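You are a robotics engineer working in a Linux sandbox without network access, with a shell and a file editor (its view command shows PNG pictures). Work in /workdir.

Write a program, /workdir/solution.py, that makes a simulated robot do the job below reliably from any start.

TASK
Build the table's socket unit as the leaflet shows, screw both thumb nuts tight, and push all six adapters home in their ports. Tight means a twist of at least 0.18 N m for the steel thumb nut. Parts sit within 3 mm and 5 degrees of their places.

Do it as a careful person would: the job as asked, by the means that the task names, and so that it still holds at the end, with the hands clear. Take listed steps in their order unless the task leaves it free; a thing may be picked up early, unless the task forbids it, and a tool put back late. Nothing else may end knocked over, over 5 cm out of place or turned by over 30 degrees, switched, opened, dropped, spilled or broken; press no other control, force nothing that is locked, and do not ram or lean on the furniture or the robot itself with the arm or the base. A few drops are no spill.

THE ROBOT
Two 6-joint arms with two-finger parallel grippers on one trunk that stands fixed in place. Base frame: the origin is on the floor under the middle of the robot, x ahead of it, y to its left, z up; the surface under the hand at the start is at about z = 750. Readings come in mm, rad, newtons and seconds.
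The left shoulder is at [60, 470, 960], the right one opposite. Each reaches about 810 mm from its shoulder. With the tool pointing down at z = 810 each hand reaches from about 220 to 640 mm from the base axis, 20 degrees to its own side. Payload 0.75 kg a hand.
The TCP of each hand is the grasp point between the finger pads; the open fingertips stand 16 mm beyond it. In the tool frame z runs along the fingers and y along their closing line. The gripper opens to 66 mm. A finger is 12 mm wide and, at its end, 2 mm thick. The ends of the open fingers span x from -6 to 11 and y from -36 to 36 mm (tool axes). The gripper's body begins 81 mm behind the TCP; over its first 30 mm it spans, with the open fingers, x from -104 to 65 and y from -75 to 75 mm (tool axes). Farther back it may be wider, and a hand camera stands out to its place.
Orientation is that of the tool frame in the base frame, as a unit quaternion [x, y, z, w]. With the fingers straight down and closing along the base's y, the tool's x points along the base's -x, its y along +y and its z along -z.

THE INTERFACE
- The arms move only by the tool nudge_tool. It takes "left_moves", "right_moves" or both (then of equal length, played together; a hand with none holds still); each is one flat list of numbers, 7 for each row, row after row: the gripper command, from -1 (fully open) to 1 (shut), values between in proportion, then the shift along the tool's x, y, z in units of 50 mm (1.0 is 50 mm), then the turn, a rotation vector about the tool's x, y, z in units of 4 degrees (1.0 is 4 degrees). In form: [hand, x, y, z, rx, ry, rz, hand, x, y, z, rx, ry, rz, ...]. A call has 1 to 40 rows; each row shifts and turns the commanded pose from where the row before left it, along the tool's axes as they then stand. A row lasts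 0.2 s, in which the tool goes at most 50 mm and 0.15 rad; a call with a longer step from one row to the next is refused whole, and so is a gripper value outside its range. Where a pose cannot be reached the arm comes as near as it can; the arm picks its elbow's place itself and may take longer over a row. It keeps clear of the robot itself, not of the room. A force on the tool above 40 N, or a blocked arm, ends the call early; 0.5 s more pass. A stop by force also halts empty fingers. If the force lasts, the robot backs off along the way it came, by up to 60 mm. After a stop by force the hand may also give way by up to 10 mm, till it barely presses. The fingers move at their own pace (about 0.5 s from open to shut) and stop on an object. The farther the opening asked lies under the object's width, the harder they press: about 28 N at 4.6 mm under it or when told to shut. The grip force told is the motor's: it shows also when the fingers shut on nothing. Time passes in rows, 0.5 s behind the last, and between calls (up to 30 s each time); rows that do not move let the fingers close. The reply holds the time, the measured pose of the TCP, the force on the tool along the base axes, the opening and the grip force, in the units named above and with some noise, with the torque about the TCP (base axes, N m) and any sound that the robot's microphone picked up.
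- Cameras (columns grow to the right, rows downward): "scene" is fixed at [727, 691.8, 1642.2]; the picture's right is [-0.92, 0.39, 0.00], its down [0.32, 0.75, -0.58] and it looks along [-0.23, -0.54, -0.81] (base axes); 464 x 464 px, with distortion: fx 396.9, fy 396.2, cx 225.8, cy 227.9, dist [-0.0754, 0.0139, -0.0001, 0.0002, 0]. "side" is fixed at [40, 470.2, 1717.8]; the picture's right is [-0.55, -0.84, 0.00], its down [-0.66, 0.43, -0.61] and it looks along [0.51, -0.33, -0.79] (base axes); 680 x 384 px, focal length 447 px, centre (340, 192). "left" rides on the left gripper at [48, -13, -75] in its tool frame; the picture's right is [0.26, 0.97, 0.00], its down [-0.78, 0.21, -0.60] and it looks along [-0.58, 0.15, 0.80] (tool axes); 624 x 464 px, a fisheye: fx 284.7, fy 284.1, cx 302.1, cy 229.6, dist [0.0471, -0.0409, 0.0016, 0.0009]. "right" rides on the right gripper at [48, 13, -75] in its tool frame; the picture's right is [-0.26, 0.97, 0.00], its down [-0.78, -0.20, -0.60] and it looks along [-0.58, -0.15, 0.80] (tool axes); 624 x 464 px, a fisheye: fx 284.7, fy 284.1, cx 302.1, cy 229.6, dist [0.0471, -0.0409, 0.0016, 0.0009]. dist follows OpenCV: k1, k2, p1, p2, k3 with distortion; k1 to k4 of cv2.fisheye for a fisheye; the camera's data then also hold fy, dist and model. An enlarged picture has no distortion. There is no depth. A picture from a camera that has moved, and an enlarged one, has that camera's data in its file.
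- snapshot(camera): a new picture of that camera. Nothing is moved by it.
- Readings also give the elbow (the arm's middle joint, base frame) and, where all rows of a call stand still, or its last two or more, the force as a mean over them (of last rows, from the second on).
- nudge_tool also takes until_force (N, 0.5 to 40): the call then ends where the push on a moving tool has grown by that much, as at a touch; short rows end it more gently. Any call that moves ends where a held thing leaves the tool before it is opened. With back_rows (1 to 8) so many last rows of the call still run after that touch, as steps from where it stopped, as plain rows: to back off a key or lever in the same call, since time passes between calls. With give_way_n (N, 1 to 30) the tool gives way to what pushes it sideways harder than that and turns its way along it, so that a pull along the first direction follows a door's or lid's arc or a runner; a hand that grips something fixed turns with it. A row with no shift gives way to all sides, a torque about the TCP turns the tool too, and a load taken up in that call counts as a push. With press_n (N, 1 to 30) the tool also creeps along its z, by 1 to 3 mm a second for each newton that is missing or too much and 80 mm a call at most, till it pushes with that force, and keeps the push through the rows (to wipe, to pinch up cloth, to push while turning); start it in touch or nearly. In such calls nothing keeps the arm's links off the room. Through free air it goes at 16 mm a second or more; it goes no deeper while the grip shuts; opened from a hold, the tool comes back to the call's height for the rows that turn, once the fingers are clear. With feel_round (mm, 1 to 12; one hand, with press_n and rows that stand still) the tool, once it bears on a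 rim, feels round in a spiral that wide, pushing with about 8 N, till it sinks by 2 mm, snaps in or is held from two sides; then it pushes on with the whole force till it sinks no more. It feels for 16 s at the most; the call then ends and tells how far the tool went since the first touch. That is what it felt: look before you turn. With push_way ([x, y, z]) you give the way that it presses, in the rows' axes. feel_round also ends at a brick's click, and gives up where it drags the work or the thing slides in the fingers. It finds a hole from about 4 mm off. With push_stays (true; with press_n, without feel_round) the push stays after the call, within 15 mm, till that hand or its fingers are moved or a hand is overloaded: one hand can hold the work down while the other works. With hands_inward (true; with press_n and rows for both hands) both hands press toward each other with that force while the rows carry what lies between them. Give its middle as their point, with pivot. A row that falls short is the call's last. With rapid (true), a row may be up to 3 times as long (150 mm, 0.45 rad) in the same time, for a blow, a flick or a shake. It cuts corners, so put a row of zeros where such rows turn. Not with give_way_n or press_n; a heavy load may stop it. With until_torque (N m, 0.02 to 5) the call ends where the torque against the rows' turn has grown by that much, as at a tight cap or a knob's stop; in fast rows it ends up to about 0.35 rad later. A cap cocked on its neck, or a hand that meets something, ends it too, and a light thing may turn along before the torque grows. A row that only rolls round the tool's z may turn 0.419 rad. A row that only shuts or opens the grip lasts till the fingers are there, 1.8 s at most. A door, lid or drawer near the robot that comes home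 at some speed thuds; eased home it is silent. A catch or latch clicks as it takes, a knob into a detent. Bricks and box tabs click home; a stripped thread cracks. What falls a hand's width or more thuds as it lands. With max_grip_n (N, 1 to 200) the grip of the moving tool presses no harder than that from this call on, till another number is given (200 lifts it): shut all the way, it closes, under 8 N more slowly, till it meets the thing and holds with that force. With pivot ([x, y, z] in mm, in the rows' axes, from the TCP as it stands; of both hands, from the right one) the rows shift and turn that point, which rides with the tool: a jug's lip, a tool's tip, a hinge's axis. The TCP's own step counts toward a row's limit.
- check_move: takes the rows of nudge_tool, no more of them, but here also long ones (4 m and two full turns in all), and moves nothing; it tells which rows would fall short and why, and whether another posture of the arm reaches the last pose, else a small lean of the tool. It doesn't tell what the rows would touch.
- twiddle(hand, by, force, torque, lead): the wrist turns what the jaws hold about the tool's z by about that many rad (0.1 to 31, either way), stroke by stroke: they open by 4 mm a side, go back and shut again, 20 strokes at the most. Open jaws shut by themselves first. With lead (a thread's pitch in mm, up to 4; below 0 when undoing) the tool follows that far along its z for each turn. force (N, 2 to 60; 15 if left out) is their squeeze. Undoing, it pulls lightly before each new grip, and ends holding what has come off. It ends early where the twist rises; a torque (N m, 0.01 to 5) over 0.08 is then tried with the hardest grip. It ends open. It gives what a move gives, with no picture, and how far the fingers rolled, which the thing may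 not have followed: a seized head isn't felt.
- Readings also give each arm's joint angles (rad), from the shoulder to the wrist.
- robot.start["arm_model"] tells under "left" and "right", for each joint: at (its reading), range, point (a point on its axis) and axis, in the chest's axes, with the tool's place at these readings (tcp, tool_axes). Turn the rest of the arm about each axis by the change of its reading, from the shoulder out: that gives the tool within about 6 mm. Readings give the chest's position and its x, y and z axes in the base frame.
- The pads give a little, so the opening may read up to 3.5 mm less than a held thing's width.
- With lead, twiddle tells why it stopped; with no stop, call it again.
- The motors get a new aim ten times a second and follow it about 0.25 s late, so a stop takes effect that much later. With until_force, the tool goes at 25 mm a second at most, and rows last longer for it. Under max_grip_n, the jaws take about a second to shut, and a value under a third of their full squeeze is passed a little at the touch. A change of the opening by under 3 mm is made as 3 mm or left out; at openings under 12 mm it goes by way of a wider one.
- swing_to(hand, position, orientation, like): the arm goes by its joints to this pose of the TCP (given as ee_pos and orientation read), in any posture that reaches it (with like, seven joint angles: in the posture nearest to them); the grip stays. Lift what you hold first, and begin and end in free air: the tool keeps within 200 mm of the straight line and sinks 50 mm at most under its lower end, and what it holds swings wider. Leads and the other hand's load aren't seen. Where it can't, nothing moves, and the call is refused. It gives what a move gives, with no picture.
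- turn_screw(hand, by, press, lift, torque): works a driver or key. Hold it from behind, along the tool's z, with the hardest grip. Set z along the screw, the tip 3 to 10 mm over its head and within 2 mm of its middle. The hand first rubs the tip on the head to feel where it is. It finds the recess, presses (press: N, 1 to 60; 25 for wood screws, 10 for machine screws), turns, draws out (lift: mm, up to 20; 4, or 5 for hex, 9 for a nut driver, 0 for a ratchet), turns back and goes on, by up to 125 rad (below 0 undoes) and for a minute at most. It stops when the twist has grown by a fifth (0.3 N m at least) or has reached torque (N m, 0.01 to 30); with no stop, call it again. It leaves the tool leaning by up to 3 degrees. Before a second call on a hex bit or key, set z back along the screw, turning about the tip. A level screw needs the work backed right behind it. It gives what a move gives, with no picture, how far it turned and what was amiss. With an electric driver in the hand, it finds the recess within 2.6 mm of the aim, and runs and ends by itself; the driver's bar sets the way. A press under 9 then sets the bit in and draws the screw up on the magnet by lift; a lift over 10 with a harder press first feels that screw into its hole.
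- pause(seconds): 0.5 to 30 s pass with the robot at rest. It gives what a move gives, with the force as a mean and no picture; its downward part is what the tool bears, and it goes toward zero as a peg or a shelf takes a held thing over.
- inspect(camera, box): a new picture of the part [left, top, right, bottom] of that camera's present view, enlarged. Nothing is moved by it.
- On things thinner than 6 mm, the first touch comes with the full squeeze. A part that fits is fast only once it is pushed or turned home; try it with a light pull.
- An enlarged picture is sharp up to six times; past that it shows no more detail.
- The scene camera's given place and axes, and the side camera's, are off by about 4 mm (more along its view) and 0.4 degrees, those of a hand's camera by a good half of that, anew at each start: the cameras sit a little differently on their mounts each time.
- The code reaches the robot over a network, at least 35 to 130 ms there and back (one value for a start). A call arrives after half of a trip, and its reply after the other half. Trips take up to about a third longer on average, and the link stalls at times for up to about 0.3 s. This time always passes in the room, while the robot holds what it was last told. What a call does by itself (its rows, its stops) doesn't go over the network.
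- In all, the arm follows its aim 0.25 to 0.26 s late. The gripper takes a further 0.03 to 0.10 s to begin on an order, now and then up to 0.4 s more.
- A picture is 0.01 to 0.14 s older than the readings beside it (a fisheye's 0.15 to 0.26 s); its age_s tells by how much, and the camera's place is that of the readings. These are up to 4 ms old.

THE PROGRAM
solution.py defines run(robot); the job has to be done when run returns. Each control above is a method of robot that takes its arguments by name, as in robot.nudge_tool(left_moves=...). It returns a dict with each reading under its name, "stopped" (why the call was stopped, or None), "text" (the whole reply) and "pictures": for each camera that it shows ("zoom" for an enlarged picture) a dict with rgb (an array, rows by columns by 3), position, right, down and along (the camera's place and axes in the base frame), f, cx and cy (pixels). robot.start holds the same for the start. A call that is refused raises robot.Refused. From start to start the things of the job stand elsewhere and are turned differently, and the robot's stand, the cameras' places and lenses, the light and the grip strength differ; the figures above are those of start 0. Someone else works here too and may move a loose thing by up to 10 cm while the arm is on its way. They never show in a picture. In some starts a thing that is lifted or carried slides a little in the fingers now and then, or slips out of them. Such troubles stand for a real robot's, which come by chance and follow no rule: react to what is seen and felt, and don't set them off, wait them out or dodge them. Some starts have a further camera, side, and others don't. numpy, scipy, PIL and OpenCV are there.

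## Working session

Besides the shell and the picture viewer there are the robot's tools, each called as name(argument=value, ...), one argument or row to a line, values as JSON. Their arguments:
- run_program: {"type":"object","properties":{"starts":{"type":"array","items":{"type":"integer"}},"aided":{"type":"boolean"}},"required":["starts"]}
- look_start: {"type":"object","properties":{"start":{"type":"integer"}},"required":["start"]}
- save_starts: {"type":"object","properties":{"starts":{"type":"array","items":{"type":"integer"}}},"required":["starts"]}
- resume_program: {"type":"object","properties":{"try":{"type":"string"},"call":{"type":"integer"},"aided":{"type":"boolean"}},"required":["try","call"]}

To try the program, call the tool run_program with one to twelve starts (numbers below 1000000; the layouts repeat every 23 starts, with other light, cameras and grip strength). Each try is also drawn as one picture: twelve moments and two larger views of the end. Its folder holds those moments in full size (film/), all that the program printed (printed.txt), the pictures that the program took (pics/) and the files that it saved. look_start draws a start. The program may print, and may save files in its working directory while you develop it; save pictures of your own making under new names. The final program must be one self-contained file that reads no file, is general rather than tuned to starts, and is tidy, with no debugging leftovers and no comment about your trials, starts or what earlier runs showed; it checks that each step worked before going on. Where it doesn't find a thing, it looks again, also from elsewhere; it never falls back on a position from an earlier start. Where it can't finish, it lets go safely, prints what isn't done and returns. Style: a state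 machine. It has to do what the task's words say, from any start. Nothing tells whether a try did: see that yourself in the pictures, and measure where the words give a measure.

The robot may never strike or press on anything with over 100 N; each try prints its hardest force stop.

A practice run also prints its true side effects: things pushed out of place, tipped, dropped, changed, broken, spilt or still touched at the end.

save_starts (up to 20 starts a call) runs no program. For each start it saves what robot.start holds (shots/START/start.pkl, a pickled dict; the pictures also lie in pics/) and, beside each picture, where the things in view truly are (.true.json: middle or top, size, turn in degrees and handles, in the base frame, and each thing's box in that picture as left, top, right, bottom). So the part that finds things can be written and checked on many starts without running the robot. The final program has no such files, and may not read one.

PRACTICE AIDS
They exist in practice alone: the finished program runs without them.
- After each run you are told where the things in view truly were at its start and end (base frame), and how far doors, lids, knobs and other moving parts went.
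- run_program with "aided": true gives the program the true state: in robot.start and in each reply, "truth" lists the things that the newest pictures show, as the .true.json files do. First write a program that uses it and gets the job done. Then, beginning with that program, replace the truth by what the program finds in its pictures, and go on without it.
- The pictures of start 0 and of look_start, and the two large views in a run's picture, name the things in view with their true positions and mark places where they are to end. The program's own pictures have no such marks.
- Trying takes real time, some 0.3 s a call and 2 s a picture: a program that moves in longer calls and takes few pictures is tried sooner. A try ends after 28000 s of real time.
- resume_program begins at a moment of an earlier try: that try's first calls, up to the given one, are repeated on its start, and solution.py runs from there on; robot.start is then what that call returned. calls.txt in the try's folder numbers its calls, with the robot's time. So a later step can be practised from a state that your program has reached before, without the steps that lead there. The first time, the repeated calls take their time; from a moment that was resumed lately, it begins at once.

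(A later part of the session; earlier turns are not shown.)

run_program(
  starts=[69,70,71,72,73,74,75,76,77,78,79,80],
  aided=true,
)

```text
start 69: the program ran to its end; ended at 89 s after 57 calls; force stops 0; side effects: none; picture: runs/025_start69/film.png
truly, at the start (base frame, mm): switch module middle [385.0, 196.0, 772.0], turned -82.0 degrees; mains module middle [420.0, 395.0, 776.0], turned -90.0 degrees; mains module middle [707.0, 337.0, 771.0], turned 57.0 degrees; data module middle [600.0, 410.0, 776.0], turned -90.0 degrees; video module middle [380.0, 91.0, 771.0], turned -82.0 degrees; network module middle [786.0, 457.0, 771.0], turned 148.0 degrees; audio module middle [600.0, 355.0, 776.0], turned -90.0 degrees; socket hood middle [610.0, 58.0, 760.0], turned -88.0 degrees; charger middle [693.0, -234.0, 761.0], turned -162.0 degrees; charger middle [708.0, -343.0, 761.0], turned 84.0 degrees; memory stick middle [500.0, -205.0, 790.0], turned -90.0 degrees; video receiver middle [555.0, -295.0, 795.0], turned -90.0 degrees; network adapter middle [605.0, -295.0, 788.0], turned -90.0 degrees; audio receiver middle [555.0, -205.0, 786.0], turned -90.0 degrees; steel thumb nut middle [456.0, -369.0, 758.0], turned 175.0 degrees; steel thumb nut middle [420.0, -290.0, 766.0], turned -90.0 degrees
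truly, at the end (base frame, mm): switch module middle [385.0, 196.0, 772.0], turned -82.0 degrees; mains module middle [420.0, 395.0, 776.0], turned -90.0 degrees; mains module middle [707.0, 337.0, 771.0], turned 57.0 degrees; data module middle [600.0, 410.0, 776.0], turned -90.0 degrees; video module middle [380.0, 91.0, 771.0], turned -82.0 degrees; network module middle [786.0, 457.0, 771.0], turned 148.0 degrees; audio module middle [600.0, 355.0, 776.0], turned -90.0 degrees; socket hood middle [610.0, 58.0, 760.0], turned -88.0 degrees; charger middle [693.0, -234.0, 761.0], turned -162.0 degrees; charger middle [708.0, -343.0, 761.0], turned 84.0 degrees; memory stick middle [500.0, -205.0, 790.0], turned -90.0 degrees; video receiver middle [555.0, -295.0, 795.0], turned -90.0 degrees; network adapter middle [605.0, -295.0, 788.0], turned -90.0 degrees; audio receiver middle [555.0, -205.0, 786.0], turned -90.0 degrees; steel thumb nut middle [456.0, -369.0, 758.0], turned 175.0 degrees; steel thumb nut middle [420.0, -290.0, 766.0], turned -90.0 degrees

start 70: the program ran to its end; ended at 111 s after 63 calls; force stops 0; side effects: none; picture: runs/025_start70/film.png
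truly, at the start (base frame, mm): switch module middle [680.0, 240.0, 772.0], turned 35.0 degrees; mains module middle [420.0, 245.0, 776.0], turned -90.0 degrees; mains module middle [574.0, 324.0, 771.0], turned -91.0 degrees; data module middle [600.0, 260.0, 776.0], turned -90.0 degrees; video module middle [702.0, 161.0, 771.0], turned 110.0 degrees; network module middle [746.0, 251.0, 771.0], turned 48.0 degrees; audio module middle [600.0, 205.0, 776.0], turned -90.0 degrees; socket hood middle [616.0, -76.0, 760.0], turned -89.0 degrees; charger middle [378.0, -133.0, 761.0], turned -69.0 degrees; charger middle [367.0, -481.0, 765.0], turned 9.0 degrees; memory stick middle [500.0, -355.0, 790.0], turned -90.0 degrees; video receiver middle [555.0, -445.0, 795.0], turned -90.0 degrees; network adapter middle [605.0, -445.0, 788.0], turned -90.0 degrees; audio receiver middle [555.0, -355.0, 786.0], turned -90.0 degrees; steel thumb nut middle [583.0, -527.0, 758.0], turned -127.0 degrees; steel thumb nut middle [420.0, -440.0, 766.0], turned -90.0 degrees
truly, at the end (base frame, mm): switch module middle [680.0, 240.0, 772.0], turned 35.0 degrees; mains module middle [420.0, 245.0, 776.0], turned -90.0 degrees; mains module middle [574.0, 324.0, 771.0], turned -91.0 degrees; data module middle [600.0, 260.0, 776.0], turned -90.0 degrees; video module middle [702.0, 161.0, 771.0], turned 110.0 degrees; network module middle [746.0, 251.0, 771.0], turned 48.0 degrees; audio module middle [600.0, 205.0, 776.0], turned -90.0 degrees; socket hood middle [616.0, -76.0, 760.0], turned -89.0 degrees; charger middle [378.0, -133.0, 761.0], turned -69.0 degrees; charger middle [367.0, -481.0, 765.0], turned 9.0 degrees; memory stick middle [500.0, -355.0, 790.0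], turned -90.0 degrees; video receiver middle [555.0, -445.0, 795.0], turned -90.0 degrees; network adapter middle [605.0, -445.0, 788.0], turned -90.0 degrees; audio receiver middle [555.0, -355.0, 786.0], turned -90.0 degrees; steel thumb nut middle [583.0, -527.0, 758.0], turned -127.0 degrees; steel thumb nut middle [420.0, -440.0, 766.0], turned -90.0 degrees

start 71: the program ran to its end; ended at 121 s after 66 calls; force stops 0; side effects: none; picture: runs/025_start71/film.png
truly, at the start (base frame, mm): switch module middle [751.0, 376.0, 772.0], turned -169.0 degrees; mains module middle [420.0, 445.0, 776.0], turned -90.0 degrees; mains module middle [510.0, 355.0, 776.0], turned -90.0 degrees; data module middle [600.0, 460.0, 776.0], turned -90.0 degrees; video module middle [383.0, 206.0, 771.0], turned -134.0 degrees; network module middle [722.0, 457.0, 771.0], turned -62.0 degrees; audio module middle [600.0, 405.0, 776.0], turned -90.0 degrees; socket hood middle [613.0, 101.0, 760.0], turned -88.0 degrees; charger middle [411.0, -196.0, 769.0], turned 119.0 degrees; charger middle [378.0, 33.0, 761.0], turned 60.0 degrees; memory stick middle [483.0, -167.0, 790.0], turned -88.0 degrees; video receiver middle [542.0, -254.0, 795.0], turned -88.0 degrees; network adapter middle [592.0, -252.0, 788.0], turned -88.0 degrees; audio receiver middle [538.0, -164.0, 786.0], turned -88.0 degrees; steel thumb nut middle [454.0, -317.0, 763.0], turned 6.0 degrees; steel thumb nut middle [407.0, -255.0, 766.0], turned -88.0 degrees
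truly, at the end (base frame, mm): switch module middle [751.0, 376.0, 772.0], turned -169.0 degrees; mains module middle [420.0, 445.0, 776.0], turned -90.0 degrees; mains module middle [510.0, 355.0, 776.0], turned -90.0 degrees; data module middle [600.0, 460.0, 776.0], turned -90.0 degrees; video module middle [383.0, 206.0, 771.0], turned -134.0 degrees; network module middle [722.0, 457.0, 771.0], turned -62.0 degrees; audio module middle [600.0, 405.0, 776.0], turned -90.0 degrees; socket hood middle [613.0, 101.0, 760.0], turned -88.0 degrees; charger middle [411.0, -196.0, 769.0], turned 119.0 degrees; charger middle [378.0, 33.0, 761.0], turned 60.0 degrees; memory stick middle [483.0, -167.0, 790.0], turned -88.0 degrees; video receiver middle [542.0, -254.0, 795.0], turned -88.0 degrees; network adapter middle [592.0, -252.0, 788.0], turned -88.0 degrees; audio receiver middle [538.0, -164.0, 786.0], turned -88.0 degrees; steel thumb nut middle [454.0, -317.0, 763.0], turned 6.0 degrees; steel thumb nut middle [407.0, -255.0, 766.0], turned -88.0 degrees

start 72: the program ran to its end; ended at 89 s after 55 calls; force stops 0; side effects: none; picture: runs/025_start72/film.png
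truly, at the start (base frame, mm): switch module middle [689.0, 311.0, 772.0], turned -43.0 degrees; mains module middle [420.0, 345.0, 776.0], turned -90.0 degrees; mains module middle [756.0, 264.0, 771.0], turned 98.0 degrees; data module middle [600.0, 360.0, 776.0], turned -90.0 degrees; video module middle [687.0, 417.0, 771.0], turned -165.0 degrees; network module middle [389.0, 79.0, 771.0], turned 11.0 degrees; audio module middle [600.0, 305.0, 776.0], turned -90.0 degrees; socket hood middle [612.0, -12.0, 760.0], turned -88.0 degrees; charger middle [729.0, -301.0, 761.0], turned -171.0 degrees; charger middle [393.0, -160.0, 761.0], turned -177.0 degrees; memory stick middle [504.0, -258.0, 790.0], turned -91.0 degrees; video receiver middle [558.0, -349.0, 795.0], turned -91.0 degrees; network adapter middle [608.0, -350.0, 788.0], turned -91.0 degrees; audio receiver middle [559.0, -259.0, 786.0], turned -91.0 degrees; steel thumb nut middle [420.0, -94.0, 758.0], turned -42.0 degrees; steel thumb nut middle [423.0, -342.0, 766.0], turned -91.0 degrees
truly, at the end (base frame, mm): switch module middle [689.0, 311.0, 772.0], turned -43.0 degrees; mains module middle [420.0, 345.0, 776.0], turned -90.0 degrees; mains module middle [756.0, 264.0, 771.0], turned 98.0 degrees; data module middle [600.0, 360.0, 776.0], turned -90.0 degrees; video module middle [687.0, 417.0, 771.0], turned -165.0 degrees; network module middle [389.0, 79.0, 771.0], turned 11.0 degrees; audio module middle [600.0, 305.0, 776.0], turned -90.0 degrees; socket hood middle [612.0, -12.0, 760.0], turned -88.0 degrees; charger middle [729.0, -301.0, 761.0], turned -171.0 degrees; charger middle [393.0, -160.0, 761.0], turned -177.0 degrees; memory stick middle [504.0, -258.0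, 790.0], turned -91.0 degrees; video receiver middle [558.0, -349.0, 795.0], turned -91.0 degrees; network adapter middle [608.0, -350.0, 788.0], turned -91.0 degrees; audio receiver middle [559.0, -259.0, 786.0], turned -91.0 degrees; steel thumb nut middle [420.0, -94.0, 758.0], turned -42.0 degrees; steel thumb nut middle [423.0, -342.0, 766.0], turned -91.0 degrees

start 73: the program ran to its end; ended at 115 s after 73 calls; force stops 0; side effects: none; picture: runs/025_start73/film.png
truly, at the start (base frame, mm): switch module middle [472.0, 45.0, 772.0], turned -88.0 degrees; mains module middle [470.0, 245.0, 776.0], turned -90.0 degrees; mains module middle [593.0, 317.0, 771.0], turned 93.0 degrees; data module middle [650.0, 260.0, 776.0], turned -90.0 degrees; video module middle [470.0, 150.0, 776.0], turned -90.0 degrees; network module middle [493.0, 318.0, 771.0], turned -14.0 degrees; audio module middle [650.0, 205.0, 776.0], turned -90.0 degrees; socket hood middle [669.0, -75.0, 760.0], turned -89.0 degrees; charger middle [435.0, -506.0, 761.0], turned 12.0 degrees; charger middle [423.0, -313.0, 766.0], turned -2.0 degrees; memory stick middle [550.0, -355.0, 790.0], turned -90.0 degrees; video receiver middle [605.0, -445.0, 795.0], turned -90.0 degrees; network adapter middle [655.0, -445.0, 788.0], turned -90.0 degrees; audio receiver middle [605.0, -355.0, 786.0], turned -90.0 degrees; steel thumb nut middle [428.0, -245.0, 758.0], turned 147.0 degrees; steel thumb nut middle [470.0, -440.0, 766.0], turned -90.0 degrees
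truly, at the end (base frame, mm): switch module middle [472.0, 45.0, 772.0], turned -88.0 degrees; mains module middle [470.0, 245.0, 776.0], turned -90.0 degrees; mains module middle [593.0, 317.0, 771.0], turned 93.0 degrees; data module middle [650.0, 260.0, 776.0], turned -90.0 degrees; video module middle [470.0, 150.0, 776.0], turned -90.0 degrees; network module middle [493.0, 318.0, 771.0], turned -14.0 degrees; audio module middle [650.0, 205.0, 776.0], turned -90.0 degrees; socket hood middle [669.0, -75.0, 760.0], turned -89.0 degrees; charger middle [435.0, -506.0, 761.0], turned 12.0 degrees; charger middle [423.0, -313.0, 766.0], turned -2.0 degrees; memory stick middle [550.0, -355.0, 790.0], turned -90.0 degrees; video receiver middle [605.0, -445.0, 795.0], turned -90.0 degrees; network adapter middle [655.0, -445.0, 788.0], turned -90.0 degrees; audio receiver middle [605.0, -355.0, 786.0], turned -90.0 degrees; steel thumb nut middle [428.0, -245.0, 758.0], turned 147.0 degrees; steel thumb nut middle [470.0, -440.0, 766.0], turned -90.0 degrees

start 74: the program ran to its end; ended at 177 s after 105 calls; force stops 0; side effects: none; picture: runs/025_start74/film.png
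truly, at the start (base frame, mm): switch module middle [388.0, 52.0, 772.0], turned 61.0 degrees; mains module middle [420.0, 345.0, 776.0], turned -90.0 degrees; mains module middle [510.0, 255.0, 776.0], turned -90.0 degrees; data module middle [600.0, 360.0, 776.0], turned -90.0 degrees; video module middle [404.0, -40.0, 771.0], turned -166.0 degrees; network module middle [724.0, 264.0, 771.0], turned -38.0 degrees; audio module middle [600.0, 305.0, 776.0], turned -90.0 degrees; socket hood middle [618.0, 0.0, 760.0], turned -89.0 degrees; charger middle [562.0, -176.0, 771.0], turned -179.0 degrees; charger middle [401.0, -145.0, 761.0], turned -161.0 degrees; memory stick middle [505.0, -262.0, 790.0], turned -95.0 degrees; video receiver middle [552.0, -356.0, 795.0], turned -95.0 degrees; network adapter middle [602.0, -360.0, 788.0], turned -95.0 degrees; audio receiver middle [560.0, -266.0, 786.0], turned -95.0 degrees; steel thumb nut middle [392.0, -253.0, 766.0], turned -109.0 degrees; steel thumb nut middle [418.0, -340.0, 766.0], turned -95.0 degrees
truly, at the end (base frame, mm): switch module middle [388.0, 52.0, 772.0], turned 61.0 degrees; mains module middle [420.0, 345.0, 776.0], turned -90.0 degrees; mains module middle [510.0, 255.0, 776.0], turned -90.0 degrees; data module middle [600.0, 360.0, 776.0], turned -90.0 degrees; video module middle [404.0, -40.0, 771.0], turned -166.0 degrees; network module middle [724.0, 264.0, 771.0], turned -38.0 degrees; audio module middle [600.0, 305.0, 776.0], turned -90.0 degrees; socket hood middle [618.0, 0.0, 760.0], turned -89.0 degrees; charger middle [562.0, -176.0, 771.0], turned -179.0 degrees; charger middle [401.0, -145.0, 761.0], turned -161.0 degrees; memory stick middle [505.0, -262.0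, 790.0], turned -95.0 degrees; video receiver middle [552.0, -356.0, 795.0], turned -95.0 degrees; network adapter middle [602.0, -360.0, 788.0], turned -95.0 degrees; audio receiver middle [560.0, -266.0, 786.0], turned -95.0 degrees; steel thumb nut middle [392.0, -253.0, 766.0], turned -109.0 degrees; steel thumb nut middle [418.0, -340.0, 766.0], turned -95.0 degrees

start 75: the program ran to its end; ended at 100 s after 59 calls; force stops 0; side effects: none; picture: runs/025_start75/film.png
truly, at the start (base frame, mm): switch module middle [755.0, 321.0, 772.0], turned 166.0 degrees; mains module middle [420.0, 345.0, 776.0], turned -90.0 degrees; mains module middle [510.0, 255.0, 776.0], turned -90.0 degrees; data module middle [600.0, 360.0, 776.0], turned -90.0 degrees; video module middle [373.0, 48.0, 771.0], turned -65.0 degrees; network module middle [771.0, 385.0, 771.0], turned -100.0 degrees; audio module middle [600.0, 305.0, 776.0], turned -90.0 degrees; socket hood middle [615.0, 0.0, 760.0], turned -90.0 degrees; charger middle [431.0, -60.0, 761.0], turned 76.0 degrees; charger middle [424.0, -166.0, 761.0], turned 158.0 degrees; memory stick middle [501.0, -269.0, 790.0], turned -86.0 degrees; video receiver middle [562.0, -355.0, 795.0], turned -86.0 degrees; network adapter middle [612.0, -352.0, 788.0], turned -86.0 degrees; audio receiver middle [556.0, -265.0, 786.0], turned -86.0 degrees; steel thumb nut middle [682.0, -321.0, 758.0], turned 105.0 degrees; steel thumb nut middle [427.0, -360.0, 766.0], turned -86.0 degrees
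truly, at the end (base frame, mm): switch module middle [755.0, 321.0, 772.0], turned 166.0 degrees; mains module middle [420.0, 345.0, 776.0], turned -90.0 degrees; mains module middle [510.0, 255.0, 776.0], turned -90.0 degrees; data module middle [600.0, 360.0, 776.0], turned -90.0 degrees; video module middle [373.0, 48.0, 771.0], turned -65.0 degrees; network module middle [771.0, 385.0, 771.0], turned -100.0 degrees; audio module middle [600.0, 305.0, 776.0], turned -90.0 degrees; socket hood middle [615.0, 0.0, 760.0], turned -90.0 degrees; charger middle [431.0, -60.0, 761.0], turned 76.0 degrees; charger middle [424.0, -166.0, 761.0], turned 158.0 degrees; memory stick middle [501.0, -269.0, 790.0], turned -86.0 degrees; video receiver middle [562.0, -355.0, 795.0], turned -86.0 degrees; network adapter middle [612.0, -352.0, 788.0], turned -86.0 degrees; audio receiver middle [556.0, -265.0, 786.0], turned -86.0 degrees; steel thumb nut middle [682.0, -321.0, 758.0], turned 105.0 degrees; steel thumb nut middle [427.0, -360.0, 766.0], turned -86.0 degrees

start 76: the program ran to its end; ended at 100 s after 60 calls; force stops 0; side effects: none; picture: runs/025_start76/film.png
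truly, at the start (base frame, mm): switch module middle [724.0, 253.0, 772.0], turned -34.0 degrees; mains module middle [420.0, 345.0, 776.0], turned -90.0 degrees; mains module middle [510.0, 255.0, 776.0], turned -90.0 degrees; data module middle [600.0, 360.0, 776.0], turned -90.0 degrees; video module middle [370.0, 68.0, 771.0], turned -85.0 degrees; network module middle [723.0, 390.0, 771.0], turned 54.0 degrees; audio module middle [600.0, 305.0, 776.0], turned -90.0 degrees; socket hood middle [610.0, -1.0, 760.0], turned -91.0 degrees; charger middle [579.0, -183.0, 767.0], turned -178.0 degrees; charger middle [744.0, -365.0, 761.0], turned -17.0 degrees; memory stick middle [500.0, -255.0, 790.0], turned -90.0 degrees; video receiver middle [555.0, -345.0, 795.0], turned -90.0 degrees; network adapter middle [605.0, -345.0, 788.0], turned -90.0 degrees; audio receiver middle [555.0, -255.0, 786.0], turned -90.0 degrees; steel thumb nut middle [725.0, -273.0, 758.0], turned 92.0 degrees; steel thumb nut middle [420.0, -340.0, 766.0], turned -90.0 degrees
truly, at the end (base frame, mm): switch module middle [724.0, 253.0, 772.0], turned -34.0 degrees; mains module middle [420.0, 345.0, 776.0], turned -90.0 degrees; mains module middle [510.0, 255.0, 776.0], turned -90.0 degrees; data module middle [600.0, 360.0, 776.0], turned -90.0 degrees; video module middle [370.0, 68.0, 771.0], turned -85.0 degrees; network module middle [723.0, 390.0, 771.0], turned 54.0 degrees; audio module middle [600.0, 305.0, 776.0], turned -90.0 degrees; socket hood middle [610.0, -1.0, 760.0], turned -91.0 degrees; charger middle [579.0, -183.0, 767.0], turned -178.0 degrees; charger middle [744.0, -365.0, 761.0], turned -17.0 degrees; memory stick middle [500.0, -255.0, 790.0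], turned -90.0 degrees; video receiver middle [555.0, -345.0, 795.0], turned -90.0 degrees; network adapter middle [605.0, -345.0, 788.0], turned -90.0 degrees; audio receiver middle [555.0, -255.0, 786.0], turned -90.0 degrees; steel thumb nut middle [725.0, -273.0, 758.0], turned 92.0 degrees; steel thumb nut middle [420.0, -340.0, 766.0], turned -90.0 degrees

start 77: the program ran to its end; ended at 96 s after 57 calls; force stops 0; side effects: none; picture: runs/025_start77/film.png
truly, at the start (base frame, mm): switch module middle [721.0, 353.0, 772.0], turned -127.0 degrees; mains module middle [420.0, 345.0, 776.0], turned -90.0 degrees; mains module middle [401.0, 161.0, 771.0], turned -161.0 degrees; data module middle [600.0, 360.0, 776.0], turned -90.0 degrees; video module middle [385.0, 424.0, 771.0], turned -101.0 degrees; network module middle [388.0, 25.0, 771.0], turned 135.0 degrees; audio module middle [600.0, 305.0, 776.0], turned -90.0 degrees; socket hood middle [616.0, 11.0, 760.0], turned -88.0 degrees; charger middle [686.0, -272.0, 761.0], turned 128.0 degrees; charger middle [440.0, -411.0, 764.0], turned -120.0 degrees; memory stick middle [476.0, -245.0, 790.0], turned -86.0 degrees; video receiver middle [538.0, -331.0, 795.0], turned -86.0 degrees; network adapter middle [588.0, -328.0, 788.0], turned -86.0 degrees; audio receiver middle [531.0, -241.0, 786.0], turned -86.0 degrees; steel thumb nut middle [384.0, -33.0, 758.0], turned 2.0 degrees; steel thumb nut middle [403.0, -336.0, 766.0], turned -86.0 degrees
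truly, at the end (base frame, mm): switch module middle [721.0, 353.0, 772.0], turned -127.0 degrees; mains module middle [420.0, 345.0, 776.0], turned -90.0 degrees; mains module middle [401.0, 161.0, 771.0], turned -161.0 degrees; data module middle [600.0, 360.0, 776.0], turned -90.0 degrees; video module middle [385.0, 424.0, 771.0], turned -101.0 degrees; network module middle [388.0, 25.0, 771.0], turned 135.0 degrees; audio module middle [600.0, 305.0, 776.0], turned -90.0 degrees; socket hood middle [616.0, 11.0, 760.0], turned -88.0 degrees; charger middle [686.0, -272.0, 761.0], turned 128.0 degrees; charger middle [440.0, -411.0, 764.0], turned -120.0 degrees; memory stick middle [476.0, -245.0, 790.0], turned -86.0 degrees; video receiver middle [538.0, -331.0, 795.0], turned -86.0 degrees; network adapter middle [588.0, -328.0, 788.0], turned -86.0 degrees; audio receiver middle [531.0, -241.0, 786.0], turned -86.0 degrees; steel thumb nut middle [384.0, -33.0, 758.0], turned 2.0 degrees; steel thumb nut middle [403.0, -336.0, 766.0], turned -86.0 degrees

start 78: the program ran to its end; ended at 118 s after 64 calls; force stops 0; side effects: none; picture: runs/025_start78/film.png
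truly, at the start (base frame, mm): switch module middle [419.0, -31.0, 772.0], turned 102.0 degrees; mains module middle [420.0, 245.0, 776.0], turned -90.0 degrees; mains module middle [510.0, 155.0, 776.0], turned -90.0 degrees; data module middle [600.0, 260.0, 776.0], turned -90.0 degrees; video module middle [420.0, 150.0, 776.0], turned -90.0 degrees; network module middle [587.0, 315.0, 771.0], turned -108.0 degrees; audio module middle [600.0, 205.0, 776.0], turned -90.0 degrees; socket hood middle [615.0, -100.0, 760.0], turned -90.0 degrees; charger middle [381.0, -321.0, 770.0], turned -103.0 degrees; charger middle [377.0, -210.0, 761.0], turned -131.0 degrees; memory stick middle [495.0, -364.0, 790.0], turned -90.0 degrees; video receiver middle [550.0, -454.0, 795.0], turned -90.0 degrees; network adapter middle [600.0, -453.0, 788.0], turned -90.0 degrees; audio receiver middle [550.0, -364.0, 786.0], turned -90.0 degrees; steel thumb nut middle [518.0, -301.0, 758.0], turned 5.0 degrees; steel thumb nut middle [415.0, -449.0, 766.0], turned -90.0 degrees
truly, at the end (base frame, mm): switch module middle [419.0, -31.0, 772.0], turned 102.0 degrees; mains module middle [420.0, 245.0, 776.0], turned -90.0 degrees; mains module middle [510.0, 155.0, 776.0], turned -90.0 degrees; data module middle [600.0, 260.0, 776.0], turned -90.0 degrees; video module middle [420.0, 150.0, 776.0], turned -90.0 degrees; network module middle [587.0, 315.0, 771.0], turned -108.0 degrees; audio module middle [600.0, 205.0, 776.0], turned -90.0 degrees; socket hood middle [615.0, -100.0, 760.0], turned -90.0 degrees; charger middle [381.0, -321.0, 770.0], turned -103.0 degrees; charger middle [377.0, -210.0, 761.0], turned -131.0 degrees; memory stick middle [495.0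, -364.0, 790.0], turned -90.0 degrees; video receiver middle [550.0, -454.0, 795.0], turned -90.0 degrees; network adapter middle [600.0, -453.0, 788.0], turned -90.0 degrees; audio receiver middle [550.0, -364.0, 786.0], turned -90.0 degrees; steel thumb nut middle [518.0, -301.0, 758.0], turned 5.0 degrees; steel thumb nut middle [415.0, -449.0, 766.0], turned -90.0 degrees

start 79: the program ran to its end; ended at 102 s after 68 calls; force stops 0; side effects: none; picture: runs/025_start79/film.png
truly, at the start (base frame, mm): switch module middle [406.0, 38.0, 772.0], turned -167.0 degrees; mains module middle [430.0, 356.0, 776.0], turned -99.0 degrees; mains module middle [505.0, 253.0, 776.0], turned -99.0 degrees; data module middle [610.0, 344.0, 776.0], turned -99.0 degrees; video module middle [659.0, 403.0, 771.0], turned -154.0 degrees; network module middle [772.0, 282.0, 771.0], turned 85.0 degrees; audio module middle [602.0, 289.0, 776.0], turned -99.0 degrees; socket hood middle [623.0, 10.0, 760.0], turned -90.0 degrees; charger middle [450.0, -417.0, 764.0], turned -151.0 degrees; charger middle [378.0, -259.0, 768.0], turned -100.0 degrees; memory stick middle [497.0, -259.0, 790.0], turned -92.0 degrees; video receiver middle [549.0, -351.0, 795.0], turned -92.0 degrees; network adapter middle [599.0, -352.0, 788.0], turned -92.0 degrees; audio receiver middle [552.0, -261.0, 786.0], turned -92.0 degrees; steel thumb nut middle [431.0, -31.0, 758.0], turned 115.0 degrees; steel thumb nut middle [415.0, -342.0, 766.0], turned -92.0 degrees
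truly, at the end (base frame, mm): switch module middle [406.0, 38.0, 772.0], turned -167.0 degrees; mains module middle [430.0, 356.0, 776.0], turned -99.0 degrees; mains module middle [505.0, 253.0, 776.0], turned -99.0 degrees; data module middle [610.0, 344.0, 776.0], turned -99.0 degrees; video module middle [659.0, 403.0, 771.0], turned -154.0 degrees; network module middle [772.0, 282.0, 771.0], turned 85.0 degrees; audio module middle [602.0, 289.0, 776.0], turned -99.0 degrees; socket hood middle [623.0, 10.0, 760.0], turned -90.0 degrees; charger middle [450.0, -417.0, 764.0], turned -151.0 degrees; charger middle [378.0, -259.0, 768.0], turned -100.0 degrees; memory stick middle [497.0, -259.0, 790.0], turned -92.0 degrees; video receiver middle [549.0, -351.0, 795.0], turned -92.0 degrees; network adapter middle [599.0, -352.0, 788.0], turned -92.0 degrees; audio receiver middle [552.0, -261.0, 786.0], turned -92.0 degrees; steel thumb nut middle [431.0, -31.0, 758.0], turned 115.0 degrees; steel thumb nut middle [415.0, -342.0, 766.0], turned -92.0 degrees

start 80: the program ran to its end; ended at 167 s after 88 calls; force stops 0; side effects: none; picture: runs/025_start80/film.png
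truly, at the start (base frame, mm): switch module middle [405.0, 35.0, 772.0], turned 176.0 degrees; mains module middle [414.0, 358.0, 776.0], turned -93.0 degrees; mains module middle [748.0, 271.0, 771.0], turned 89.0 degrees; data module middle [594.0, 363.0, 776.0], turned -93.0 degrees; video module middle [409.0, 263.0, 776.0], turned -93.0 degrees; network module middle [575.0, 434.0, 771.0], turned -19.0 degrees; audio module middle [591.0, 308.0, 776.0], turned -93.0 degrees; socket hood middle [623.0, 5.0, 760.0], turned -90.0 degrees; charger middle [708.0, -303.0, 761.0], turned -3.0 degrees; charger middle [376.0, -201.0, 768.0], turned 167.0 degrees; memory stick middle [481.0, -244.0, 790.0], turned -84.0 degrees; video receiver middle [544.0, -328.0, 795.0], turned -84.0 degrees; network adapter middle [594.0, -322.0, 788.0], turned -84.0 degrees; audio receiver middle [535.0, -238.0, 786.0], turned -84.0 degrees; steel thumb nut middle [501.0, -413.0, 758.0], turned 166.0 degrees; steel thumb nut middle [410.0, -336.0, 766.0], turned -84.0 degrees
truly, at the end (base frame, mm): switch module middle [405.0, 35.0, 772.0], turned 176.0 degrees; mains module middle [414.0, 358.0, 776.0], turned -93.0 degrees; mains module middle [748.0, 271.0, 771.0], turned 89.0 degrees; data module middle [594.0, 363.0, 776.0], turned -93.0 degrees; video module middle [409.0, 263.0, 776.0], turned -93.0 degrees; network module middle [575.0, 434.0, 771.0], turned -19.0 degrees; audio module middle [591.0, 308.0, 776.0], turned -93.0 degrees; socket hood middle [623.0, 5.0, 760.0], turned -90.0 degrees; charger middle [708.0, -303.0, 761.0], turned -3.0 degrees; charger middle [376.0, -201.0, 768.0], turned 167.0 degrees; memory stick middle [481.0, -244.0, 790.0],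 turned -84.0 degrees; video receiver middle [544.0, -328.0, 795.0], turned -84.0 degrees; network adapter middle [594.0, -322.0, 788.0], turned -84.0 degrees; audio receiver middle [535.0, -238.0, 786.0], turned -84.0 degrees; steel thumb nut middle [501.0, -413.0, 758.0], turned 166.0 degrees; steel thumb nut middle [410.0, -336.0, 766.0], turned -84.0 degrees
```

```bash
cd /workdir; ls src dev; wc -l src/*
```

```text
dev:
__pycache__
ba.py
bad.py
c1.pkl
c1.py
dl.py
dv.py
ed.py
ex.py
fr.py
fr2.py
g1.pkl
g1.py
g2.pkl
g2.py
h1.py
h2.py
hz.py
k1.py
k2.py
k3.py
k4.py
k5.py
k6.py
lg.py
m1.py
m2.py
m3.py
meas.py
mock.py
p1.py
p2.py
pall.sh
s1.py
show.py
sol.py
sp.py
sq.py
t1.pkl
t1.py
t2.py
t3.py
t4.pkl
t4.py
t5.py
t6.py
t7.py
tr.py
u1.py
u2.py
u3.py
u4.py
u5.py
u6.py
u7.py
u8.py
u9.py
world.py

src:
00_head.py
10_geometry.py
20_shapes.py
30_vision.py
35_search.py
40_arm.py
50_room.py
55_things.py
60_plan.py
70_bench.py
75_lookout.py
80_hands.py
90_job.py
    10 src/00_head.py
   125 src/10_geometry.py
   241 src/20_shapes.py
   240 src/30_vision.py
    99 src/35_search.py
   354 src/40_arm.py
   133 src/50_room.py
   182 src/55_things.py
   121 src/60_plan.py
   150 src/70_bench.py
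   200 src/75_lookout.py
   191 src/80_hands.py
    98 src/90_job.py
  2144 total
```

```bash
cd /workdir; ls runs | tail -30; grep -h '^R\|^trays\|TROUBLE' runs/025_*/log.txt | cut -c1-170 | head -230
```

```text
019_start17
019_start4
020_start17
021_start0
021_start17
021_start5
021_start7
022_start7
023_start0
023_start15
023_start17
023_start5
024_start48
024_start53
024_start55
024_start56
024_start60
024_start66
025_start69
025_start70
025_start71
025_start72
025_start73
025_start74
025_start75
025_start76
025_start77
025_start78
025_start79
025_start80
R shift [-6.1  4.2  1.3] odd:
trays ['[412.5 400.3 750. ] r[ -0.    -0.   -90.21]', '[ 493.2 -202.4  750. ] r[  0.    0.  -89.4]'] housing [507.2  53.8 750. ] r[ -0.    -0.   -89.84]
R shift [ 2.9  2.4 -1.2] odd: right nut=mains module [-14. -91. -11.] t90/0; left nut=steel thumb nut [ 2. -2. -6.] t0/0;
trays ['[422.  247.6 750. ] r[  0.    0.  -89.8]', '[ 506.1 -353.2  750. ] r[  0.     0.   -89.88]'] housing [518.6 -98.  749.9] r[ -0.     0.   -89.82]
R shift [-0.3 -2.1 -0.3] odd: green plug=video receiver [  5. -22. -15.] t180/0;
trays ['[421.1 443.8 750. ] r[  0.     0.   -89.84]', '[ 481.1 -170.   750. ] r[  0.     0.   -87.52]'] housing [514.4  99.  750. ] r[ -0.     0.   -90.31]
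R shift [ 0.7  1.5 -0.6] odd:
trays ['[418.5 344.5 750. ] r[  0.     0.   -89.26]', '[ 506.3 -258.4  750. ] r[ -0.    -0.   -90.08]'] housing [515.8  -1.6 750. ] r[  0.     0.01 -89.28]
R shift [-0.4 -9.1  0.2] odd: black module=switch module [12.  4.  5.] t1/0; white module=mains module [11. 16.  6.] t1/0; red module=mains module [ 0. 24.  4.] t1/0; blu
trays ['[468.  267.3 750. ] r[ -0.   -0.  -92.7]', '[ 550.5 -369.8  750. ] r[ -0.    -0.   -93.15]'] housing [ 567.2 -114.6  750. ] r[  0.    -0.   -91.57]
R MISSING white plug
R shift [ 5.6 -3.9 -0.7] odd: left nut=steel thumb nut [-2.  4. -5.] t0/0;
trays ['[427.5 341.7 750. ] r[ -0.    -0.   -90.25]', '[ 509.5 -267.8  750. ] r[ -0.    -0.   -94.66]'] housing [520.5  -4.  750. ] r[ -0.     0.   -90.25]
R shift [-4.5 -3.   0. ] odd: green module=video module [3. 6. 4.] t0/0; orange module=audio module [ 5.  0. -4.] t1/0; right nut=steel thumb nut [-4.  3. -9.] t0/0; left
trays ['[419.8 343.7 750. ] r[ -0.    -0.   -90.24]', '[ 495.8 -271.9  750. ] r[  0.     0.   -86.55]'] housing [511.3  -3.3 750. ] r[ -0.01  -0.01 -90.35]
R shift [ 4.4 -1.8  0.2] odd: right nut=steel thumb nut [-4.  2.  6.] t0/0; red plug=mains module [  7. -26.   0.] t55/0;
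trays ['[426.1 347.2 750. ] r[ -0.    -0.   -91.52]', '[ 503.2 -257.   750. ] r[  0.     0.   -89.07]'] housing [519.8  -0.4 750. ] r[ -0.     0.01 -90.31]
R shift [ 3.7 -5.5  1.1] odd:
trays ['[426.8 341.5 750. ] r[ -0.    -0.   -90.36]', '[ 476.7 -250.6  750. ] r[  0.     0.   -86.77]'] housing [518.8  -5.  750. ] r[  0.     0.   -90.38]
R shift [-2.  -6.6  0.6] odd: yellow module=network module [ 3. -1.  6.] t1/0; right nut=steel thumb nut [-4. -0. -8.] t0/0; left nut=steel thumb nut [-1.  2. -7.] t0/0;
trays ['[421.8 238.4 750. ] r[  0.     0.   -89.93]', '[ 490.8 -370.1  750. ] r[ -0.    -0.   -90.12]'] housing [ 514.9 -107.3  750.1] r[  0.01   0.   -90.11]
R shift [ 4.3 -1.5 -0.1] odd: green module=video module [  3.   4. -12.] t4/0; orange plug=audio module [-13.  14. -19.] t90/0;
trays ['[434.8 353.8 750. ] r[ -0.    -0.   -98.65]', '[ 500.5 -260.3  750. ] r[ -0.  -0. -92.]'] housing [519.5  -2.3 750. ] r[  0.     0.   -90.12]
R MISSING yellow module
R shift [ 3.5 -0.3  0.2] odd: left nut=steel thumb nut [-4.  2. -8.] t0/0;
trays ['[418.9 358.3 750. ] r[ -0.    -0.   -92.88]', '[ 484.5 -244.3  750. ] r[  0.     0.   -84.39]'] housing [519.9   0.2 750.1] r[  0.    -0.   -89.99]
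```

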